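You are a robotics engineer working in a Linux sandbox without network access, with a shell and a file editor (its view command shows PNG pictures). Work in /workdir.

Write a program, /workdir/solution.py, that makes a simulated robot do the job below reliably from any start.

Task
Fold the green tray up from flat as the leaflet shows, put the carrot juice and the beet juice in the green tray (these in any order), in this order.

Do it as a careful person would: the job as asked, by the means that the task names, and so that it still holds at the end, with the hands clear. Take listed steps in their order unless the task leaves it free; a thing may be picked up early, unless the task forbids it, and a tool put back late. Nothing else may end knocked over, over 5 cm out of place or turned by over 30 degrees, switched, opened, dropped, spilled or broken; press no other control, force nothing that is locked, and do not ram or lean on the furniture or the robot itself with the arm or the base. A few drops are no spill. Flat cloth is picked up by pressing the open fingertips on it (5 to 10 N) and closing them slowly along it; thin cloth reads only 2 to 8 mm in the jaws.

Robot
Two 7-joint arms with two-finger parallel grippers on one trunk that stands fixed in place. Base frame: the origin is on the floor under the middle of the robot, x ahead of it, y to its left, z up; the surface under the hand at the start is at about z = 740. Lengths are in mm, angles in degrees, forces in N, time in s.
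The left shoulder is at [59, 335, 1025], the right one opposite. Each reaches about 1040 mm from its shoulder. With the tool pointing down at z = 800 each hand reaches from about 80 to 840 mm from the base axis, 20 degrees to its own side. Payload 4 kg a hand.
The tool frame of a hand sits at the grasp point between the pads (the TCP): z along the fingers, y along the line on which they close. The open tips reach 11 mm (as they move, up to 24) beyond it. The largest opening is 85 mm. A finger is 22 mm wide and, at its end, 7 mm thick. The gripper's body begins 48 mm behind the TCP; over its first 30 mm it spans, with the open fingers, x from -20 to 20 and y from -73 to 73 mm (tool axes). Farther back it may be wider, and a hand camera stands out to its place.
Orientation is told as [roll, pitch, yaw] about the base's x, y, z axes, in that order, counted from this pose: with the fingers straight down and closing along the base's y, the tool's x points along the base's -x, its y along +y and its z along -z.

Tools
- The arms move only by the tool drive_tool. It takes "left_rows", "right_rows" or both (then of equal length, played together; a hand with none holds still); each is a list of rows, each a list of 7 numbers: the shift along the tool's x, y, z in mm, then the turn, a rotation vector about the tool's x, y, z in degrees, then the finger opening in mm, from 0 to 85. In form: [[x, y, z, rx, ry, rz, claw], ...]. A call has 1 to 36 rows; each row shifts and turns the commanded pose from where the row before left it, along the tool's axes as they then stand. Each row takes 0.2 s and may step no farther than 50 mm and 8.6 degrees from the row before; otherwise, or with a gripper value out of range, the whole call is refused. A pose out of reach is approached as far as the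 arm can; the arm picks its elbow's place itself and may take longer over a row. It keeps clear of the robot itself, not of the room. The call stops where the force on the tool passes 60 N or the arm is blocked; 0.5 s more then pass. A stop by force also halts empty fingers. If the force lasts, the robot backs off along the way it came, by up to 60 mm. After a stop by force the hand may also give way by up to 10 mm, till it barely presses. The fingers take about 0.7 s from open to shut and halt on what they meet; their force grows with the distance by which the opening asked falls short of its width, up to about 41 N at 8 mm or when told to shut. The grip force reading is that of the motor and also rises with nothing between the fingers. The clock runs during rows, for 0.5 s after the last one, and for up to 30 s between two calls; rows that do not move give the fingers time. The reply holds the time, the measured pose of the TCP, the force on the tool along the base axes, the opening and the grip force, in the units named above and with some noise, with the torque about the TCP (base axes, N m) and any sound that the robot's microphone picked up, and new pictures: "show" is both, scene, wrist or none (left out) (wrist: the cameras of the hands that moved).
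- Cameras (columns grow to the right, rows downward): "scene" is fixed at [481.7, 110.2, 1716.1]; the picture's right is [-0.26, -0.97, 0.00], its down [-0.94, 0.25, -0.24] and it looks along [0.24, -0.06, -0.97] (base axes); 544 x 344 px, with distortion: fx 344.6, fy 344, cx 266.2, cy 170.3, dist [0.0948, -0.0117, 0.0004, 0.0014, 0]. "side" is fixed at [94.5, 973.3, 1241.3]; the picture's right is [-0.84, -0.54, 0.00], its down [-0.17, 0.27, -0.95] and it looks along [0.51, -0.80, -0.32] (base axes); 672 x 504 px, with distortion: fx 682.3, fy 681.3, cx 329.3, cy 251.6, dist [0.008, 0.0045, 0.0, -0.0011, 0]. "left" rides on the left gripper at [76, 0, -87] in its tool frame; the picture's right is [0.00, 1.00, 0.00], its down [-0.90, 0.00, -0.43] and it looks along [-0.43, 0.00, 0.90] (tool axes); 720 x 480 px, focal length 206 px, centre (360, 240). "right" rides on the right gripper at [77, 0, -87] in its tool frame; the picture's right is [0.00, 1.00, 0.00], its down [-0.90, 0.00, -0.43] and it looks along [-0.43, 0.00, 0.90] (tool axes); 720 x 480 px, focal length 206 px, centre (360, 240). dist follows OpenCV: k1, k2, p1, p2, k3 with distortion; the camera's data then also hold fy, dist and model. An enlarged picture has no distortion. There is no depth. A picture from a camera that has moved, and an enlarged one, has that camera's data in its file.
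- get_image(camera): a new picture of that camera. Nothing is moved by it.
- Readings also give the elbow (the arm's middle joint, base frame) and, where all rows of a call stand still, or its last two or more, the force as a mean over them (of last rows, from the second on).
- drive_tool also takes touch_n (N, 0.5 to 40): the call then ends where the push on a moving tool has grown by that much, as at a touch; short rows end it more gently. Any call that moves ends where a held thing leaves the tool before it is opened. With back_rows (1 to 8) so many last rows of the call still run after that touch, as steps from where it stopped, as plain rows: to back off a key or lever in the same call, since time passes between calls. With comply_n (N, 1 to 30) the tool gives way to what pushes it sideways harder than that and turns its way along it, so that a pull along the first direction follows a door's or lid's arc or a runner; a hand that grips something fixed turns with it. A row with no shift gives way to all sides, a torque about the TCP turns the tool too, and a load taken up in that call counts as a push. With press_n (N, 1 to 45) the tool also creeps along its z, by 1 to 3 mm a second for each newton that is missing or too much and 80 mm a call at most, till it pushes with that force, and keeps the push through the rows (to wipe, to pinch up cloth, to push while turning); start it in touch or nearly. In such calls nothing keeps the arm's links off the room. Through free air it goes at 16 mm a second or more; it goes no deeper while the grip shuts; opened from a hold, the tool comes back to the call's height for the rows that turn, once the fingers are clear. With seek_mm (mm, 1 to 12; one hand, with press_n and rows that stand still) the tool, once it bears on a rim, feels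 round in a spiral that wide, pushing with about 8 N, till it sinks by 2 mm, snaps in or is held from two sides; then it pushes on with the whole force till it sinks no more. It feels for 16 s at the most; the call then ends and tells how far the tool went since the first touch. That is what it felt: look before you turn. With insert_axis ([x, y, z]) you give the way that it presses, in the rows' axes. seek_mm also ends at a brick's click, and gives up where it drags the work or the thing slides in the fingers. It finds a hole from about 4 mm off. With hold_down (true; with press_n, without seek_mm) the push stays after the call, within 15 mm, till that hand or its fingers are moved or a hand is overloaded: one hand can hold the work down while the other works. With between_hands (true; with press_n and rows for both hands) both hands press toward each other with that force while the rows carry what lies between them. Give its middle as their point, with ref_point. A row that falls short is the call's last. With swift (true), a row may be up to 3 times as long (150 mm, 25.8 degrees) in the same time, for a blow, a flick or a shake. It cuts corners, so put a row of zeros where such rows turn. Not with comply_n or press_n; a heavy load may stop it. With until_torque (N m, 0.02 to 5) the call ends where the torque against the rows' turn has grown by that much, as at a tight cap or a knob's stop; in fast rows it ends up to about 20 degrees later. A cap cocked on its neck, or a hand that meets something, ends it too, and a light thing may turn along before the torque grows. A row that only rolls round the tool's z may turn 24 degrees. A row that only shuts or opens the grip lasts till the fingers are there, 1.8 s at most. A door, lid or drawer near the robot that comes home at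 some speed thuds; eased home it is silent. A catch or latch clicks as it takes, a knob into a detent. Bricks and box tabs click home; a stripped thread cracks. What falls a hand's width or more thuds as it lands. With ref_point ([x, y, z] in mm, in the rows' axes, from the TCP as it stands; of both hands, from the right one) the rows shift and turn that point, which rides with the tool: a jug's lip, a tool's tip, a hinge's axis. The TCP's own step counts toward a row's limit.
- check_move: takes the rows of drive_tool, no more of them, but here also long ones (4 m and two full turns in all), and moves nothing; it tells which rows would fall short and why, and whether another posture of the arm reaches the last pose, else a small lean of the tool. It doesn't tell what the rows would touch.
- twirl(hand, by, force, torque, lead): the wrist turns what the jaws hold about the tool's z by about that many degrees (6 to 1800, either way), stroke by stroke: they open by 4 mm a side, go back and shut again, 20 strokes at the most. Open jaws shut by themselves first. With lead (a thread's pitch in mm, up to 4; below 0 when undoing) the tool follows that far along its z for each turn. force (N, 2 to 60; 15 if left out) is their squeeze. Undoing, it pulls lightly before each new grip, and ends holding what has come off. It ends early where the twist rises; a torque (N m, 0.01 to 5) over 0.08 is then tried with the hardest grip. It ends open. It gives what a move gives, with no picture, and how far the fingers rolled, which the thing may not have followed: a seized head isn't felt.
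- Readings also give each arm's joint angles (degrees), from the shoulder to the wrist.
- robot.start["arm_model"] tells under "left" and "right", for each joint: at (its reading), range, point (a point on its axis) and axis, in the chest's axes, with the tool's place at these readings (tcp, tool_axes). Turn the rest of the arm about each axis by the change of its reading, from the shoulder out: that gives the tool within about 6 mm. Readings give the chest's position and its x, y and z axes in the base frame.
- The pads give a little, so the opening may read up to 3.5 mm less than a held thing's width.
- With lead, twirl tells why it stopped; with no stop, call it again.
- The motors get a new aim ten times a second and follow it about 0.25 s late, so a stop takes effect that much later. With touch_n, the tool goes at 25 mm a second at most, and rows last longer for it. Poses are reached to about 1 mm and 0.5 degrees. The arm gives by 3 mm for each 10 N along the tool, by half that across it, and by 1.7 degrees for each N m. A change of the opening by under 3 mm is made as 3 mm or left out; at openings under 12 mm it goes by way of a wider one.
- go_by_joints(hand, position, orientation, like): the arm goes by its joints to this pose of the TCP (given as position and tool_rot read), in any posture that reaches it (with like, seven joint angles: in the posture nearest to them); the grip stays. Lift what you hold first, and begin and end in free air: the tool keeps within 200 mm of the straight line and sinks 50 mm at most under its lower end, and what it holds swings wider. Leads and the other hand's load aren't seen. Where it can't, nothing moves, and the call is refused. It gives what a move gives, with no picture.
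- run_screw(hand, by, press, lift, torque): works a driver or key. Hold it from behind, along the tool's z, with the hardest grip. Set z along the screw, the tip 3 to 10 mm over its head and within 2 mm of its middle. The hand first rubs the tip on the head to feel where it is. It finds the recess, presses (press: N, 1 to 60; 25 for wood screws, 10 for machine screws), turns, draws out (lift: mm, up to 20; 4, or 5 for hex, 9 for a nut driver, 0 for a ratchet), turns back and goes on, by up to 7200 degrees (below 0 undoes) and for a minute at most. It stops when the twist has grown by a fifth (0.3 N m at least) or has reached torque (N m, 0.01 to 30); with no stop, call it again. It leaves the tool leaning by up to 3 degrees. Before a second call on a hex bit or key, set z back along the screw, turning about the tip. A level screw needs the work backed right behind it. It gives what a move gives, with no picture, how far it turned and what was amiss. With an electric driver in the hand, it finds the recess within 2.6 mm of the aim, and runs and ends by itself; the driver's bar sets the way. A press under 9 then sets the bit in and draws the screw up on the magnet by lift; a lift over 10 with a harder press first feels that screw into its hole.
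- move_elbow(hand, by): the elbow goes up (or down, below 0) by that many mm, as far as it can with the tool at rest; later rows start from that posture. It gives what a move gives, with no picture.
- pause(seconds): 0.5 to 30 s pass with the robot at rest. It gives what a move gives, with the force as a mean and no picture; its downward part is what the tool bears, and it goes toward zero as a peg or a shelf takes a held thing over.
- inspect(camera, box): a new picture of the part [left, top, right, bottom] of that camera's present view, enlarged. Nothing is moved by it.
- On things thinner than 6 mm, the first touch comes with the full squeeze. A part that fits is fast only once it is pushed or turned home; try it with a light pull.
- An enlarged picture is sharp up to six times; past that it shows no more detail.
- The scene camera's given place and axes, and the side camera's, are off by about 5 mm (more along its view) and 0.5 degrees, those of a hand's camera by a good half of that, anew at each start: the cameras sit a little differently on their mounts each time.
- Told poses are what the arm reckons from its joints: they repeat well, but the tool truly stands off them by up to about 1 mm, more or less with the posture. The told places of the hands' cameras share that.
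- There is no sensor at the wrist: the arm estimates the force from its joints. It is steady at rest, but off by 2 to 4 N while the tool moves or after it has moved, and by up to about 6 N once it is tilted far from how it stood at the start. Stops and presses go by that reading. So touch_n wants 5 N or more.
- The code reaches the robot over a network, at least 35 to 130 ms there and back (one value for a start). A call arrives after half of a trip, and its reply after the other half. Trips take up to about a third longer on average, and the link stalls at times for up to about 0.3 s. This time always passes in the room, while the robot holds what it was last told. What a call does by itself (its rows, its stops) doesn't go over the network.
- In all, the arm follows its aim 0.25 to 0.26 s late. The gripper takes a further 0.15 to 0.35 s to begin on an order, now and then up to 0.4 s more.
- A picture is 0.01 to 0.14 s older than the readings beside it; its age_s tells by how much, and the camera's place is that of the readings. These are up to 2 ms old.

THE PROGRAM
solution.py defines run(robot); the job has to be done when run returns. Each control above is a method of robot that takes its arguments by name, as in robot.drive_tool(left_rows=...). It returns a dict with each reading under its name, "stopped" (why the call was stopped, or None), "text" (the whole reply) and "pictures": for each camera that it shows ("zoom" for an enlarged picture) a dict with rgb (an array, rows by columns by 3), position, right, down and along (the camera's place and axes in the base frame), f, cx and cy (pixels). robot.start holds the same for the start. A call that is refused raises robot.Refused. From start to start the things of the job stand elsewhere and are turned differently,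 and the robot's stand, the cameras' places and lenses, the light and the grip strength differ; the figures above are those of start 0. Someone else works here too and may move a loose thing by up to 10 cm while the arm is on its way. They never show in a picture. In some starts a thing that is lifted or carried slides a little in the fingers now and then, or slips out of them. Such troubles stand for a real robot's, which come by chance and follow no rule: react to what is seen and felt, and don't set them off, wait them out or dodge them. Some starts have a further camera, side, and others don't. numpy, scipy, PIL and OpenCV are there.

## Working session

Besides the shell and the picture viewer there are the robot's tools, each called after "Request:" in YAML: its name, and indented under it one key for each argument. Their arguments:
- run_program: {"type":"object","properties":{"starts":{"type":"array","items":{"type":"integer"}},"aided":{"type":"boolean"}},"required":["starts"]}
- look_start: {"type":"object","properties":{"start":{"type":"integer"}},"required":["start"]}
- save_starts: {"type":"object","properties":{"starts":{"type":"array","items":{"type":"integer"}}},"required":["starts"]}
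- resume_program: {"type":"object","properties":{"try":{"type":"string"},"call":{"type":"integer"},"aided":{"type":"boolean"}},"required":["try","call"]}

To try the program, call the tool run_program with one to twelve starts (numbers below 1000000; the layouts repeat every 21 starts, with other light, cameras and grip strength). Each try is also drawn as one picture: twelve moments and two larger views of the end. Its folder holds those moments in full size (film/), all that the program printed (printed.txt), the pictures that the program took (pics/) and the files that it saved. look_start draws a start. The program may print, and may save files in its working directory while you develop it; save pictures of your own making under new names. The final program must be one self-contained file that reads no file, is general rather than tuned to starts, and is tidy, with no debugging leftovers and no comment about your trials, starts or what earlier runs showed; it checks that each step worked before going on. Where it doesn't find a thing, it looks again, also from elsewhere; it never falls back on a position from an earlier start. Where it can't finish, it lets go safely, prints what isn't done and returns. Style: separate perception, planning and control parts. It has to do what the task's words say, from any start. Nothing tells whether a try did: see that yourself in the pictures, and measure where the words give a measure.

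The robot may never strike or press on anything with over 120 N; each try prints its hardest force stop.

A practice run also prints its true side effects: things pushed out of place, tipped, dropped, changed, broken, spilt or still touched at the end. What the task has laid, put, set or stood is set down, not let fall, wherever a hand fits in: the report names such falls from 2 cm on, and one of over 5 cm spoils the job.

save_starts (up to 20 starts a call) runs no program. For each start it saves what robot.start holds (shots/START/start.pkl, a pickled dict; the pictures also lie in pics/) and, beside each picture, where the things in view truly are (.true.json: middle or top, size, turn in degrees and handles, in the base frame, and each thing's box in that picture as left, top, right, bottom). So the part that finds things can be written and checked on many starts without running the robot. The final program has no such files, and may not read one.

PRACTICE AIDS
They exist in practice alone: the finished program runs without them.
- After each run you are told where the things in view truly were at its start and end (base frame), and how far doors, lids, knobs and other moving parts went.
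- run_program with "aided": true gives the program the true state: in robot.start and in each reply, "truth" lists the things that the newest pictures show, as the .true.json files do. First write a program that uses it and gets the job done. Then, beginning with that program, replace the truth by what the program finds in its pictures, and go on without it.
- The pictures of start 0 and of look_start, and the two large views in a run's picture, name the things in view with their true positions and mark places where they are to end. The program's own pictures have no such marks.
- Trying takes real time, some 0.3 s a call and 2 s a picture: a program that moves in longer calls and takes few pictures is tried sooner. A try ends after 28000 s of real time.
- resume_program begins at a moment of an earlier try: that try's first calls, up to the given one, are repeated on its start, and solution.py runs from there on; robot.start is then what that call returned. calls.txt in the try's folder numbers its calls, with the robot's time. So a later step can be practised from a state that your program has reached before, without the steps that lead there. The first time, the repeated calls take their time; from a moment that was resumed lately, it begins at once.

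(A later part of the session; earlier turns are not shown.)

Request:
run_program:
  starts: [81001,81002,81003,81004,81005,81006]
  aided: true

```text
start 81001: the program ran to its end; ended at 887 s after 462 calls; force stops 0; side effects: none; picture: runs/092_start81001/film.png
truly, at the start (base frame, mm): green tray middle [451.0, -17.0, 741.0], turned -35.0 degrees; carrot juice middle [553.0, 92.0, 806.0], turned -153.0 degrees; green tray inside top [454.0, -14.0, 742.0], turned -35.0 degrees; beet juice middle [662.0, -4.0, 806.0], turned -166.0 degrees; green tray right front ear middle [497.0, -148.0, 741.0], turned to -0.0 degrees (shut 90.0, open 0.0); green tray right wall top middle [570.0, -101.0, 741.0], turned to -0.0 degrees (shut 90.0, open 0.0); green tray right outer wall middle [547.0, -85.0, 741.0], turned to 0.0 degrees (shut 90.0, open 0.0); green tray right inner wall middle [593.0, -117.0, 741.0], turned to -0.0 degrees (shut 90.0, open 0.0); green tray front wall middle [404.0, -84.0, 741.0], turned to -0.0 degrees (shut 90.0, open 0.0); green tray right back ear middle [590.0, -17.0, 741.0], turned to 0.0 degrees (shut 90.0, open 0.0); green tray back wall middle [499.0, 50.0, 741.0], turned to -0.0 degrees (shut 90.0, open 0.0); juicing bowl middle [721.0, -311.0, 776.0], turned 45.0 degrees; green tray left front ear middle [313.0, -18.0, 741.0], turned to -0.0 degrees (shut 90.0, open 0.0); green tray left back ear middle [406.0, 113.0, 741.0], turned to 0.0 degrees (shut 90.0, open 0.0); green tray left outer wall middle [356.0, 50.0, 741.0], turned to 0.0 degrees (shut 90.0, open 0.0); green tray left wall top middle [333.0, 66.0, 741.0], turned to -0.0 degrees (shut 90.0, open 0.0)
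truly, at the end (base frame, mm): green tray middle [484.0, -97.0, 741.0], turned -48.0 degrees; carrot juice middle [450.0, -62.0, 808.0], turned -156.0 degrees; green tray inside top [487.0, -94.0, 742.0], turned -48.0 degrees; beet juice middle [512.0, -131.0, 808.0], turned 4.0 degrees; green tray right wall top middle [543.0, -163.0, 793.0], turned to 88.9 degrees (shut 90.0, open 0.0); green tray right front ear middle [519.0, -184.0, 766.0], turned to 89.5 degrees (shut 90.0, open 0.0); green tray front wall middle [442.0, -135.0, 767.0], turned to 89.4 degrees (shut 90.0, open 0.0); green tray right outer wall middle [544.0, -165.0, 767.0], turned to 89.5 degrees (shut 90.0, open 0.0); green tray right inner wall middle [541.0, -161.0, 767.0], turned to 90.3 degrees (shut 90.0, open 0.0); green tray right back ear middle [566.0, -142.0, 766.0], turned to 89.5 degrees (shut 90.0, open 0.0); green tray left wall top middle [424.0, -31.0, 793.0], turned to 88.7 degrees (shut 90.0, open 0.0); green tray left front ear middle [401.0, -52.0, 766.0], turned to 89.5 degrees (shut 90.0, open 0.0); green tray back wall middle [526.0, -60.0, 767.0], turned to 89.4 degrees (shut 90.0, open 0.0); green tray left inner wall middle [426.0, -33.0, 767.0], turned to 90.5 degrees (shut 90.0, open 0.0); green tray left outer wall middle [423.0, -29.0, 767.0], turned to 89.5 degrees (shut 90.0, open 0.0); green tray left back ear middle [448.0, -10.0, 766.0], turned to 89.5 degrees (shut 90.0, open 0.0)
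truly, parts that move: green tray right front ear turns from 90 (shut) to 0 (open) degrees: -0 at the start, -77.4 to 170.5 on the way, 89.5 at the end; green tray right wall top turns from 90 (shut) to 0 (open) degrees: -0 at the start, -0 to 104.5 on the way, 88.9 at the end; green tray right outer wall turns from 90 (shut) to 0 (open) degrees: 0 at the start, 0 to 90.5 on the way, 89.5 at the end; green tray right inner wall turns from 90 (shut) to 0 (open) degrees: -0 at the start, -0 to 105.7 on the way, 90.3 at the end; green tray front wall turns from 90 (shut) to 0 (open) degrees: -0 at the start, -0 to 165.4 on the way, 89.4 at the end; green tray right back ear turns from 90 (shut) to 0 (open) degrees: 0 at the start, -75.5 to 165.9 on the way, 89.5 at the end; green tray back wall turns from 90 (shut) to 0 (open) degrees: -0 at the start, -0 to 164.6 on the way, 89.4 at the end; green tray left front ear turns from 90 (shut) to 0 (open) degrees: -0 at the start, -77.4 to 161.6 on the way, 89.5 at the end
The tray is folded and holds both juices.

start 81002: the program ran to its end; ended at 1196 s after 556 calls; force stops 0; side effects: none; picture: runs/092_start81002/film.png
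truly, at the start (base frame, mm): green tray middle [636.0, 166.0, 741.0], turned -122.0 degrees; carrot juice middle [855.0, 172.0, 806.0], turned 116.0 degrees; green tray inside top [640.0, 164.0, 742.0], turned -122.0 degrees; beet juice middle [808.0, 44.0, 806.0], turned -64.0 degrees; juicing bowl middle [640.0, -229.0, 776.0], turned 0.0 degrees; green tray left front ear middle [628.0, 304.0, 741.0], turned to -0.0 degrees (shut 90.0, open 0.0); green tray right inner wall middle [545.0, 19.0, 741.0], turned to -0.0 degrees (shut 90.0, open 0.0); wiper cage middle [575.0, -363.0, 765.0], turned -90.0 degrees; green tray right wall top middle [560.0, 42.0, 741.0], turned to -0.0 degrees (shut 90.0, open 0.0); green tray front wall middle [567.0, 209.0, 741.0], turned to -0.0 degrees (shut 90.0, open 0.0); green tray right back ear middle [645.0, 27.0, 741.0], turned to 0.0 degrees (shut 90.0, open 0.0); green tray right outer wall middle [575.0, 66.0, 741.0], turned to 0.0 degrees (shut 90.0, open 0.0); green tray left wall top middle [713.0, 289.0, 741.0], turned to -0.0 degrees (shut 90.0, open 0.0); green tray left outer wall middle [698.0, 265.0, 741.0], turned to 0.0 degrees (shut 90.0, open 0.0); green tray left inner wall middle [728.0, 313.0, 741.0], turned to -0.0 degrees (shut 90.0, open 0.0); cone strainer middle [706.0, -362.0, 768.0], turned -90.0 degrees
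truly, at the end (base frame, mm): green tray middle [596.0, 126.0, 741.0], turned -140.0 degrees; carrot juice middle [635.0, 133.0, 808.0], turned 86.0 degrees; green tray inside top [598.0, 123.0, 742.0], turned -140.0 degrees; beet juice middle [560.0, 99.0, 808.0], turned 27.0 degrees; wiper cage middle [575.0, -363.0, 765.0], turned -90.0 degrees; green tray front wall middle [560.0, 169.0, 767.0], turned to 89.4 degrees (shut 90.0, open 0.0); green tray right front ear middle [507.0, 94.0, 766.0], turned to 89.5 degrees (shut 90.0, open 0.0); green tray right wall top middle [528.0, 69.0, 793.0], turned to 88.4 degrees (shut 90.0, open 0.0); green tray left front ear middle [644.0, 207.0, 766.0], turned to 89.5 degrees (shut 90.0, open 0.0); juicing bowl middle [640.0, -229.0, 776.0], turned 0.0 degrees; green tray left wall top middle [664.0, 183.0, 793.0], turned to 88.8 degrees (shut 90.0, open 0.0); green tray right inner wall middle [530.0, 71.0, 768.0], turned to 90.8 degrees (shut 90.0, open 0.0); green tray right outer wall middle [526.0, 68.0, 767.0], turned to 89.5 degrees (shut 90.0, open 0.0); green tray left inner wall middle [662.0, 181.0, 767.0], turned to 90.4 degrees (shut 90.0, open 0.0); green tray left outer wall middle [666.0, 184.0, 767.0], turned to 89.5 degrees (shut 90.0, open 0.0); cone strainer middle [706.0, -362.0, 768.0], turned -90.0 degrees
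truly, parts that move: green tray left front ear turns from 90 (shut) to 0 (open) degrees: -0 at the start, -76 to 160.5 on the way, 89.5 at the end; green tray right inner wall turns from 90 (shut) to 0 (open) degrees: -0 at the start, -0.1 to 107 on the way, 90.8 at the end; green tray right wall top turns from 90 (shut) to 0 (open) degrees: -0 at the start, -0 to 104.1 on the way, 88.4 at the end; green tray front wall turns from 90 (shut) to 0 (open) degrees: -0 at the start, -0 to 164.8 on the way, 89.4 at the end; green tray right back ear turns from 90 (shut) to 0 (open) degrees: 0 at the start, -75 to 172 on the way, 89.5 at the end; green tray right outer wall turns from 90 (shut) to 0 (open) degrees: 0 at the start, 0 to 90.5 on the way, 89.5 at the end; green tray left wall top turns from 90 (shut) to 0 (open) degrees: -0 at the start, -0 to 103.7 on the way, 88.8 at the end; green tray left outer wall turns from 90 (shut) to 0 (open) degrees: 0 at the start, 0 to 90.5 on the way, 89.5 at the end
The tray is folded and holds both juices.

start 81003: the program ran to its end; ended at 788 s after 438 calls; force stops 0; side effects: none; picture: runs/092_start81003/film.png
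truly, at the start (base frame, mm): green tray middle [649.0, 159.0, 741.0], turned -111.0 degrees; carrot juice middle [865.0, 149.0, 806.0], turned -55.0 degrees; green tray inside top [652.0, 157.0, 742.0], turned -111.0 degrees; beet juice middle [875.0, 15.0, 806.0], turned 28.0 degrees; green tray left front ear middle [613.0, 293.0, 741.0], turned to -0.0 degrees (shut 90.0, open 0.0); green tray front wall middle [572.0, 188.0, 741.0], turned to -0.0 degrees (shut 90.0, open 0.0); green tray left wall top middle [700.0, 295.0, 741.0], turned to -0.0 degrees (shut 90.0, open 0.0); green tray left inner wall middle [710.0, 321.0, 741.0], turned to -0.0 degrees (shut 90.0, open 0.0); green tray left outer wall middle [690.0, 268.0, 741.0], turned to 0.0 degrees (shut 90.0, open 0.0); green tray right front ear middle [534.0, 82.0, 741.0], turned to -0.0 degrees (shut 90.0, open 0.0); green tray left back ear middle [764.0, 236.0, 741.0], turned to 0.0 degrees (shut 90.0, open 0.0); green tray right inner wall middle [588.0, -3.0, 741.0], turned to -0.0 degrees (shut 90.0, open 0.0); juicing bowl middle [640.0, -229.0, 776.0], turned 0.0 degrees; green tray right wall top middle [597.0, 23.0, 741.0], turned to -0.0 degrees (shut 90.0, open 0.0); wiper cage middle [575.0, -363.0, 765.0], turned -90.0 degrees; green tray back wall middle [726.0, 130.0, 741.0], turned to -0.0 degrees (shut 90.0, open 0.0)
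truly, at the end (base frame, mm): green tray middle [547.0, 130.0, 741.0], turned -87.0 degrees; carrot juice middle [547.0, 176.0, 808.0], turned -54.0 degrees; green tray inside top [551.0, 130.0, 742.0], turned -87.0 degrees; beet juice middle [550.0, 90.0, 808.0], turned -135.0 degrees; green tray left wall top middle [542.0, 219.0, 793.0], turned to 88.5 degrees (shut 90.0, open 0.0); green tray left front ear middle [510.0, 217.0, 766.0], turned to 89.5 degrees (shut 90.0, open 0.0); wiper cage middle [575.0, -363.0, 765.0], turned -90.0 degrees; green tray left outer wall middle [542.0, 221.0, 767.0], turned to 89.5 degrees (shut 90.0, open 0.0); green tray left inner wall middle [542.0, 216.0, 768.0], turned to 90.7 degrees (shut 90.0, open 0.0); green tray left back ear middle [574.0, 220.0, 766.0], turned to 89.5 degrees (shut 90.0, open 0.0); green tray front wall middle [491.0, 127.0, 767.0], turned to 89.4 degrees (shut 90.0, open 0.0); juicing bowl middle [640.0, -229.0, 776.0], turned 0.0 degrees; green tray back wall middle [603.0, 133.0, 767.0], turned to 89.4 degrees (shut 90.0, open 0.0); cone strainer middle [706.0, -362.0, 768.0], turned -90.0 degrees; green tray right wall top middle [552.0, 42.0, 793.0], turned to 88.6 degrees (shut 90.0, open 0.0); green tray right front ear middle [520.0, 40.0, 766.0], turned to 89.5 degrees (shut 90.0, open 0.0)
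truly, parts that move: green tray left front ear turns from 90 (shut) to 0 (open) degrees: -0 at the start, -75.5 to 161 on the way, 89.5 at the end; green tray front wall turns from 90 (shut) to 0 (open) degrees: -0 at the start, -0.2 to 164.6 on the way, 89.4 at the end; green tray left wall top turns from 90 (shut) to 0 (open) degrees: -0 at the start, -0 to 103.1 on the way, 88.5 at the end; green tray left inner wall turns from 90 (shut) to 0 (open) degrees: -0 at the start, -0 to 104.9 on the way, 90.7 at the end; green tray left outer wall turns from 90 (shut) to 0 (open) degrees: 0 at the start, 0 to 90.4 on the way, 89.5 at the end; green tray right front ear turns from 90 (shut) to 0 (open) degrees: -0 at the start, -75.5 to 165.1 on the way, 89.5 at the end; green tray left back ear turns from 90 (shut) to 0 (open) degrees: 0 at the start, -75.2 to 159.2 on the way, 89.5 at the end; green tray right inner wall turns from 90 (shut) to 0 (open) degrees: -0 at the start, -0 to 106.1 on the way, 90.6 at the end
The tray is folded and holds both juices.

start 81004: the program ran to its end; ended at 872 s after 471 calls; force stops 0; side effects: none; picture: runs/092_start81004/film.png
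truly, at the start (base frame, mm): green tray middle [568.0, -113.0, 741.0], turned -81.0 degrees; carrot juice middle [543.0, 108.0, 806.0], turned 129.0 degrees; green tray inside top [572.0, -113.0, 742.0], turned -81.0 degrees; beet juice middle [678.0, 53.0, 806.0], turned -110.0 degrees; green tray left inner wall middle [542.0, 58.0, 741.0], turned to -0.0 degrees (shut 90.0, open 0.0); green tray left wall top middle [546.0, 30.0, 741.0], turned to -0.0 degrees (shut 90.0, open 0.0); green tray right front ear middle [505.0, -237.0, 741.0], turned to 0.0 degrees (shut 90.0, open 0.0); green tray left outer wall middle [551.0, 2.0, 741.0], turned to 0.0 degrees (shut 90.0, open 0.0); green tray right outer wall middle [585.0, -229.0, 741.0], turned to 0.0 degrees (shut 90.0, open 0.0); green tray right wall top middle [590.0, -257.0, 741.0], turned to -0.0 degrees (shut 90.0, open 0.0); green tray left front ear middle [472.0, -14.0, 741.0], turned to -0.0 degrees (shut 90.0, open 0.0); green tray front wall middle [487.0, -125.0, 741.0], turned to -0.0 degrees (shut 90.0, open 0.0); green tray right inner wall middle [594.0, -285.0, 741.0], turned to -0.0 degrees (shut 90.0, open 0.0); green tray left back ear middle [631.0, 10.0, 741.0], turned to 0.0 degrees (shut 90.0, open 0.0); card tray leaflet middle [803.0, 175.0, 873.0], turned -39.0 degrees; green tray right back ear middle [664.0, -213.0, 741.0], turned to -0.0 degrees (shut 90.0, open 0.0)
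truly, at the end (base frame, mm): green tray middle [475.0, -146.0, 741.0], turned -66.0 degrees; carrot juice middle [453.0, -105.0, 808.0], turned 35.0 degrees; green tray inside top [478.0, -144.0, 742.0], turned -66.0 degrees; beet juice middle [496.0, -188.0, 808.0], turned 19.0 degrees; green tray right wall top middle [511.0, -227.0, 793.0], turned to 88.6 degrees (shut 90.0, open 0.0); green tray right front ear middle [482.0, -240.0, 766.0], turned to 89.5 degrees (shut 90.0, open 0.0); green tray right outer wall middle [512.0, -229.0, 767.0], turned to 89.5 degrees (shut 90.0, open 0.0); green tray right inner wall middle [510.0, -224.0, 768.0], turned to 90.6 degrees (shut 90.0, open 0.0); green tray front wall middle [423.0, -169.0, 767.0], turned to 89.4 degrees (shut 90.0, open 0.0); green tray right back ear middle [540.0, -213.0, 766.0], turned to 89.5 degrees (shut 90.0, open 0.0); green tray back wall middle [526.0, -123.0, 767.0], turned to 89.4 degrees (shut 90.0, open 0.0); green tray left wall top middle [438.0, -65.0, 793.0], turned to 88.5 degrees (shut 90.0, open 0.0); green tray left front ear middle [409.0, -78.0, 766.0], turned to 89.5 degrees (shut 90.0, open 0.0); green tray left inner wall middle [439.0, -67.0, 768.0], turned to 90.7 degrees (shut 90.0, open 0.0); green tray left outer wall middle [437.0, -63.0, 767.0], turned to 89.5 degrees (shut 90.0, open 0.0); green tray left back ear middle [467.0, -52.0, 766.0], turned to 89.5 degrees (shut 90.0, open 0.0)
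truly, parts that move: green tray left inner wall turns from 90 (shut) to 0 (open) degrees: -0 at the start, -0 to 108.3 on the way, 90.7 at the end; green tray left wall top turns from 90 (shut) to 0 (open) degrees: -0 at the start, -0 to 103.3 on the way, 88.5 at the end; green tray right front ear turns from 90 (shut) to 0 (open) degrees: 0 at the start, -76.1 to 168.8 on the way, 89.5 at the end; green tray left outer wall turns from 90 (shut) to 0 (open) degrees: 0 at the start, 0 to 90.4 on the way, 89.5 at the end; green tray right outer wall turns from 90 (shut) to 0 (open) degrees: 0 at the start, 0 to 90.5 on the way, 89.5 at the end; green tray right wall top turns from 90 (shut) to 0 (open) degrees: -0 at the start, -0 to 104.1 on the way, 88.6 at the end; green tray left front ear turns from 90 (shut) to 0 (open) degrees: -0 at the start, -76.1 to 160.9 on the way, 89.5 at the end; green tray front wall turns from 90 (shut) to 0 (open) degrees: -0 at the start, -0 to 164.7 on the way, 89.4 at the end
The tray is folded and holds both juices.

start 81005: the program ran to its end; ended at 802 s after 428 calls; force stops 0; side effects: none; picture: runs/092_start81005/film.png
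truly, at the start (base frame, mm): green tray middle [658.0, 7.0, 741.0], turned -85.0 degrees; carrot juice middle [866.0, 142.0, 806.0], turned 97.0 degrees; green tray inside top [662.0, 7.0, 742.0], turned -85.0 degrees; beet juice middle [817.0, -51.0, 806.0], turned 156.0 degrees; juicing bowl middle [640.0, -279.0, 776.0], turned 0.0 degrees; wiper cage middle [575.0, -413.0, 765.0], turned -90.0 degrees; green tray left front ear middle [568.0, 112.0, 741.0], turned to -0.0 degrees (shut 90.0, open 0.0); green tray left inner wall middle [643.0, 179.0, 741.0], turned to -0.0 degrees (shut 90.0, open 0.0); green tray right inner wall middle [673.0, -166.0, 741.0], turned to -0.0 degrees (shut 90.0, open 0.0); cone strainer middle [706.0, -412.0, 768.0], turned -90.0 degrees; green tray left wall top middle [646.0, 151.0, 741.0], turned to -0.0 degrees (shut 90.0, open 0.0); green tray right front ear middle [588.0, -113.0, 741.0], turned to -0.0 degrees (shut 90.0, open 0.0); green tray left outer wall middle [648.0, 123.0, 741.0], turned to 0.0 degrees (shut 90.0, open 0.0); green tray right wall top middle [671.0, -138.0, 741.0], turned to -0.0 degrees (shut 90.0, open 0.0); green tray right outer wall middle [668.0, -110.0, 741.0], turned to 0.0 degrees (shut 90.0, open 0.0); green tray front wall middle [576.0, 0.0, 741.0], turned to -0.0 degrees (shut 90.0, open 0.0)
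truly, at the end (base frame, mm): green tray middle [561.0, 99.0, 741.0], turned -96.0 degrees; carrot juice middle [560.0, 148.0, 808.0], turned -134.0 degrees; green tray inside top [565.0, 99.0, 742.0], turned -96.0 degrees; beet juice middle [556.0, 51.0, 808.0], turned 167.0 degrees; green tray left wall top middle [570.0, 188.0, 793.0], turned to 88.8 degrees (shut 90.0, open 0.0); wiper cage middle [575.0, -413.0, 765.0], turned -90.0 degrees; green tray left front ear middle [538.0, 191.0, 766.0], turned to 89.5 degrees (shut 90.0, open 0.0); green tray left outer wall middle [570.0, 190.0, 767.0], turned to 89.5 degrees (shut 90.0, open 0.0); green tray left inner wall middle [569.0, 185.0, 767.0], turned to 90.4 degrees (shut 90.0, open 0.0); green tray left back ear middle [601.0, 184.0, 766.0], turned to 89.5 degrees (shut 90.0, open 0.0); green tray front wall middle [505.0, 105.0, 767.0], turned to 89.4 degrees (shut 90.0, open 0.0); juicing bowl middle [640.0, -279.0, 776.0], turned 0.0 degrees; cone strainer middle [706.0, -412.0, 768.0], turned -90.0 degrees; green tray back wall middle [617.0, 94.0, 767.0], turned to 89.4 degrees (shut 90.0, open 0.0); green tray right wall top middle [552.0, 11.0, 793.0], turned to 88.3 degrees (shut 90.0, open 0.0); green tray right front ear middle [520.0, 15.0, 766.0], turned to 89.5 degrees (shut 90.0, open 0.0)
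truly, parts that move: green tray left front ear turns from 90 (shut) to 0 (open) degrees: -0 at the start, -76 to 161.6 on the way, 89.5 at the end; green tray left inner wall turns from 90 (shut) to 0 (open) degrees: -0 at the start, -0 to 106.7 on the way, 90.4 at the end; green tray right inner wall turns from 90 (shut) to 0 (open) degrees: -0 at the start, -0 to 105.5 on the way, 90.9 at the end; green tray left wall top turns from 90 (shut) to 0 (open) degrees: -0 at the start, -0 to 103.4 on the way, 88.8 at the end; green tray right front ear turns from 90 (shut) to 0 (open) degrees: -0 at the start, -76 to 172 on the way, 89.5 at the end; green tray left outer wall turns from 90 (shut) to 0 (open) degrees: 0 at the start, 0 to 90.5 on the way, 89.5 at the end; green tray right wall top turns from 90 (shut) to 0 (open) degrees: -0 at the start, -0 to 104 on the way, 88.3 at the end; green tray right outer wall turns from 90 (shut) to 0 (open) degrees: 0 at the start, 0 to 90.5 on the way, 89.5 at the end
The tray is folded and holds both juices.

start 81006: the program ran to its end; ended at 937 s after 502 calls; force stops 0; side effects: none; picture: runs/092_start81006/film.png
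truly, at the start (base frame, mm): green tray middle [646.0, 15.0, 741.0], turned -101.0 degrees; carrot juice middle [848.0, -140.0, 806.0], turned 119.0 degrees; green tray inside top [650.0, 14.0, 742.0], turned -101.0 degrees; beet juice middle [875.0, 93.0, 806.0], turned 85.0 degrees; green tray right inner wall middle [612.0, -155.0, 741.0], turned to -0.0 degrees (shut 90.0, open 0.0); green tray right front ear middle [545.0, -79.0, 741.0], turned to -0.0 degrees (shut 90.0, open 0.0); green tray right wall top middle [617.0, -127.0, 741.0], turned to -0.0 degrees (shut 90.0, open 0.0); green tray right outer wall middle [623.0, -100.0, 741.0], turned to 0.0 degrees (shut 90.0, open 0.0); juicing bowl middle [690.0, -279.0, 776.0], turned 0.0 degrees; wiper cage middle [625.0, -413.0, 765.0], turned -90.0 degrees; green tray right back ear middle [703.0, -111.0, 741.0], turned to 0.0 degrees (shut 90.0, open 0.0); green tray front wall middle [566.0, 31.0, 741.0], turned to -0.0 degrees (shut 90.0, open 0.0); green tray left front ear middle [590.0, 142.0, 741.0], turned to -0.0 degrees (shut 90.0, open 0.0); green tray left inner wall middle [681.0, 185.0, 741.0], turned to -0.0 degrees (shut 90.0, open 0.0); cone strainer middle [756.0, -412.0, 768.0], turned -90.0 degrees; green tray left wall top middle [675.0, 158.0, 741.0], turned to -0.0 degrees (shut 90.0, open 0.0)
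truly, at the end (base frame, mm): green tray middle [609.0, 84.0, 741.0], turned -100.0 degrees; carrot juice middle [595.0, 45.0, 808.0], turned -60.0 degrees; green tray inside top [613.0, 83.0, 742.0], turned -100.0 degrees; beet juice middle [613.0, 99.0, 808.0], turned -126.0 degrees; wiper cage middle [625.0, -413.0, 765.0], turned -90.0 degrees; green tray left front ear middle [592.0, 177.0, 766.0], turned to 89.5 degrees (shut 90.0, open 0.0); green tray left wall top middle [624.0, 172.0, 793.0], turned to 88.6 degrees (shut 90.0, open 0.0); green tray left outer wall middle [624.0, 174.0, 767.0], turned to 89.5 degrees (shut 90.0, open 0.0); green tray left inner wall middle [623.0, 169.0, 768.0], turned to 90.6 degrees (shut 90.0, open 0.0); green tray front wall middle [553.0, 93.0, 767.0], turned to 89.4 degrees (shut 90.0, open 0.0); green tray left back ear middle [655.0, 166.0, 766.0], turned to 89.5 degrees (shut 90.0, open 0.0); juicing bowl middle [690.0, -279.0, 776.0], turned 0.0 degrees; cone strainer middle [756.0, -412.0, 768.0], turned -90.0 degrees; green tray right wall top middle [594.0, -4.0, 793.0], turned to 88.5 degrees (shut 90.0, open 0.0); green tray back wall middle [664.0, 75.0, 767.0], turned to 89.3 degrees (shut 90.0, open 0.0); green tray right front ear middle [563.0, 2.0, 766.0], turned to 89.5 degrees (shut 90.0, open 0.0)
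truly, parts that move: green tray right inner wall turns from 90 (shut) to 0 (open) degrees: -0 at the start, -0 to 106.3 on the way, 90.7 at the end; green tray right front ear turns from 90 (shut) to 0 (open) degrees: -0 at the start, -75.7 to 169 on the way, 89.5 at the end; green tray right wall top turns from 90 (shut) to 0 (open) degrees: -0 at the start, -0 to 103.1 on the way, 88.5 at the end; green tray right outer wall turns from 90 (shut) to 0 (open) degrees: 0 at the start, 0 to 90.5 on the way, 89.5 at the end; green tray right back ear turns from 90 (shut) to 0 (open) degrees: 0 at the start, -73.8 to 169.2 on the way, 89.5 at the end; green tray front wall turns from 90 (shut) to 0 (open) degrees: -0 at the start, -0 to 164.7 on the way, 89.4 at the end; green tray left front ear turns from 90 (shut) to 0 (open) degrees: -0 at the start, -75.7 to 160.3 on the way, 89.5 at the end; green tray left inner wall turns from 90 (shut) to 0 (open) degrees: -0 at the start, -0 to 104.1 on the way, 90.6 at the end
The tray is folded and holds both juices.
```

```bash
cd /workdir && for d in runs/*_start8100[1-6]; do echo "== $d  locks $(grep -c '] lock the' $d/log.txt) seats $(grep -c '] seat the' $d/log.txt)"; grep "TOPPLED\|no topple" $d/log.txt; sed -n '/HARNESS OVER/,$p' $d/log.txt | grep "drag\|pick\|PRINT\|placed\|STOP\|TEXT\|REFUSED" | sed 's/np.float64//g; s/Grasp//' | cut -c1-150; done
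```

```text
== runs/092_start81001  locks 2 seats 2
[341|618] no topple carrot
[357|642] TOPPLED beet -52
[370|690] pick carrot (hand='right', angle=(300.0), lean=(45.0), camera=(1.0))
[391|720]  placed [-47.    0.    1.6]
[405|768] drag beet [716.4 -74.8 767.1] -50 -> [ 716.4 -104.8  766.3] -90
[405|768] pick beet (hand='left', angle=(0.0), lean=(120.0), camera=(1.0))
[433|841] pick beet (hand='right', angle=(0.0), lean=(60.0), camera=(-1.0))
[446|860] REFUSED go_by_joints it found no way there; nothing moved
[456|875]  placed [47.  -0.   1.6]
[460|886] PRINT The tray is folded and holds both juices.
== runs/092_start81002  locks 2 seats 2
[365|731] TOPPLED carrot -80
[393|803] TOPPLED beet -95
[406|850] drag beet [803.4 -39.9 767.9] -89 -> [743.4 -39.9 766.2] -89
[406|850] pick beet (hand='left', angle=(20.0), lean=(145.0), camera=(1.0))
[434|922] pick beet (hand='right', angle=(0.0), lean=(60.0), camera=(-1.0))
[458|963]  placed [47.  -0.   1.6]
[472|1013] drag carrot [872.7  91.  769.3] -67 -> [722.7 -59.  766.2] -87
[472|1013] pick carrot (hand='left', angle=(0.0), lean=(145.0), camera=(1.0))
[500|1085] drag carrot [725.  -60.5 767.9] -85 -> [725.  -30.5 766.2] -85
[500|1085] pick carrot (hand='left', angle=(0.0), lean=(120.0), camera=(1.0))
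[528|1154] pick carrot (hand='left', angle=(25.0), lean=(87.0), camera=(1.0))
[541|1176] REFUSED go_by_joints it found no way there; nothing moved
[551|1191]  placed [-47.    0.    1.6]
[554|1196] PRINT The tray is folded and holds both juices.
== runs/092_start81003  locks 2 seats 2
[346|623] TOPPLED carrot -98
[364|661] TOPPLED beet 125
[376|690] pick carrot (hand='left', angle=(120.0), lean=(45.0), camera=(1.0))
[397|721]  placed [-47.   -0.    1.6]
[409|743] pick beet (hand='right', angle=(0.0), lean=(60.0), camera=(1.0))
[433|781]  placed [47.   0.   1.6]
[437|787] PRINT The tray is folded and holds both juices.
== runs/092_start81004  locks 2 seats 2
[333|598] TOPPLED carrot -129
[362|657] TOPPLED beet -48
[376|690] pick carrot (hand='right', angle=(0.0), lean=(60.0), camera=(-1.0))
[400|730]  placed [-47.   -0.    1.6]
[414|760] drag beet [736.1  12.  767.7] -52 -> [706.1  12.  766.8] -92
[414|760] pick beet (hand='right', angle=(20.0), lean=(87.0), camera=(1.0))
[442|824] pick beet (hand='right', angle=(0.0), lean=(60.0), camera=(-1.0))
[455|845] REFUSED go_by_joints it found no way there; nothing moved
[465|861]  placed [47.   0.   1.6]
[469|872] PRINT The tray is folded and holds both juices.
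== runs/092_start81005  locks 2 seats 2
[321|589] TOPPLED carrot -123
[350|648] TOPPLED beet 56
[364|681] pick beet (hand='left', angle=(180.0), lean=(45.0), camera=(1.0))
[385|720]  placed [47.  -0.   1.6]
[399|754] pick carrot (hand='right', angle=(0.0), lean=(60.0), camera=(-1.0))
[412|776] REFUSED go_by_joints it found no way there; nothing moved
[422|792]  placed [-47.  -14.    1.6]
[426|801] PRINT The tray is folded and holds both juices.
== runs/092_start81006  locks 2 seats 2
[365|665] TOPPLED carrot 52
[394|727] TOPPLED beet -115
[408|760] pick beet (hand='left', angle=(0.0), lean=(75.0), camera=(-1.0))
[432|810]  placed [-47.   -0.    1.6]
[446|843] drag carrot [ 944.1 -136.3  770.1] 52 -> [794.1 -46.3 766.4] 112
[446|843] pick carrot (hand='right', angle=(-20.0), lean=(120.0), camera=(1.0))
[473|892] pick carrot (hand='left', angle=(0.0), lean=(45.0), camera=(-1.0))
[497|929]  placed [ 47.  -14.    1.6]
[501|937] PRINT The tray is folded and holds both juices.
```

```bash
cd /workdir && cat dev/build.sh && dev/build.sh final && wc solution.py && ls src dev && python3 -m pyflakes solution.py; awk 'length>120' solution.py | wc -l; grep -n -i -E "debug|truth|start [0-9]|trial|log\.txt|open\(|pickle|imwrite" solution.py
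```

```text
#!/bin/bash
# build.sh [final] : concatenates src (and the development wrapper) into solution.py
cd /workdir
python3 - "$@" <<'P'
import glob,sys
s='\n'.join(open(f).read() for f in sorted(glob.glob('src/*.py')))
if sys.argv[1:2]!=['final']: s+=open('dev/dbg.py').read()+'\n'+'\n'.join(sys.argv[1:])+'\n'
open('solution.py','w').write(s); compile(s,'solution.py','exec')
P
 2032 10956 94902 solution.py
dev:
build.sh
col.py
dbg.py
e1.py
e10.py
e11.py
e12.py
e2.py
e3.py
e4.py
e5.py
e6.py
e7.py
e8.py
e9.py
e_drop.py
e_fine.py
e_loop.py
e_over.py
e_press.py
e_slid.py
e_top.py
e_topple.py
ends.py
f1.py
f2.py
f3.py
fake.py
final_047.py
final_063.py
final_077.py
heard.py
kin.py
lay.py
ld.py
lg.sh
lib0.py
mk.sh
mont.py
oa.py
ob.py
oc.py
ol.py
old
ov.py
p_a.py
p_b.py
pb.sh
peek.py
probe.py
probe2.py
probe3.py
rect.py
rs.py
s1.py
s2.py
s3.py
sub.py
t57.py
t_b.py
t_bot.py
t_drag.py
t_lock.py
t_lock2.py
t_plan.py
t_reach.py
t_scene.py
t_states.py
t_track.py
tm.py
tw.py

src:
00_head.py
10_models.py
20_view.py
21_tray.py
22_table.py
23_bottle.py
24_eyes.py
30_steps.py
31_room.py
32_bottles.py
40_arms.py
50_job.py
0
python3.13: No module named pyflakes
```

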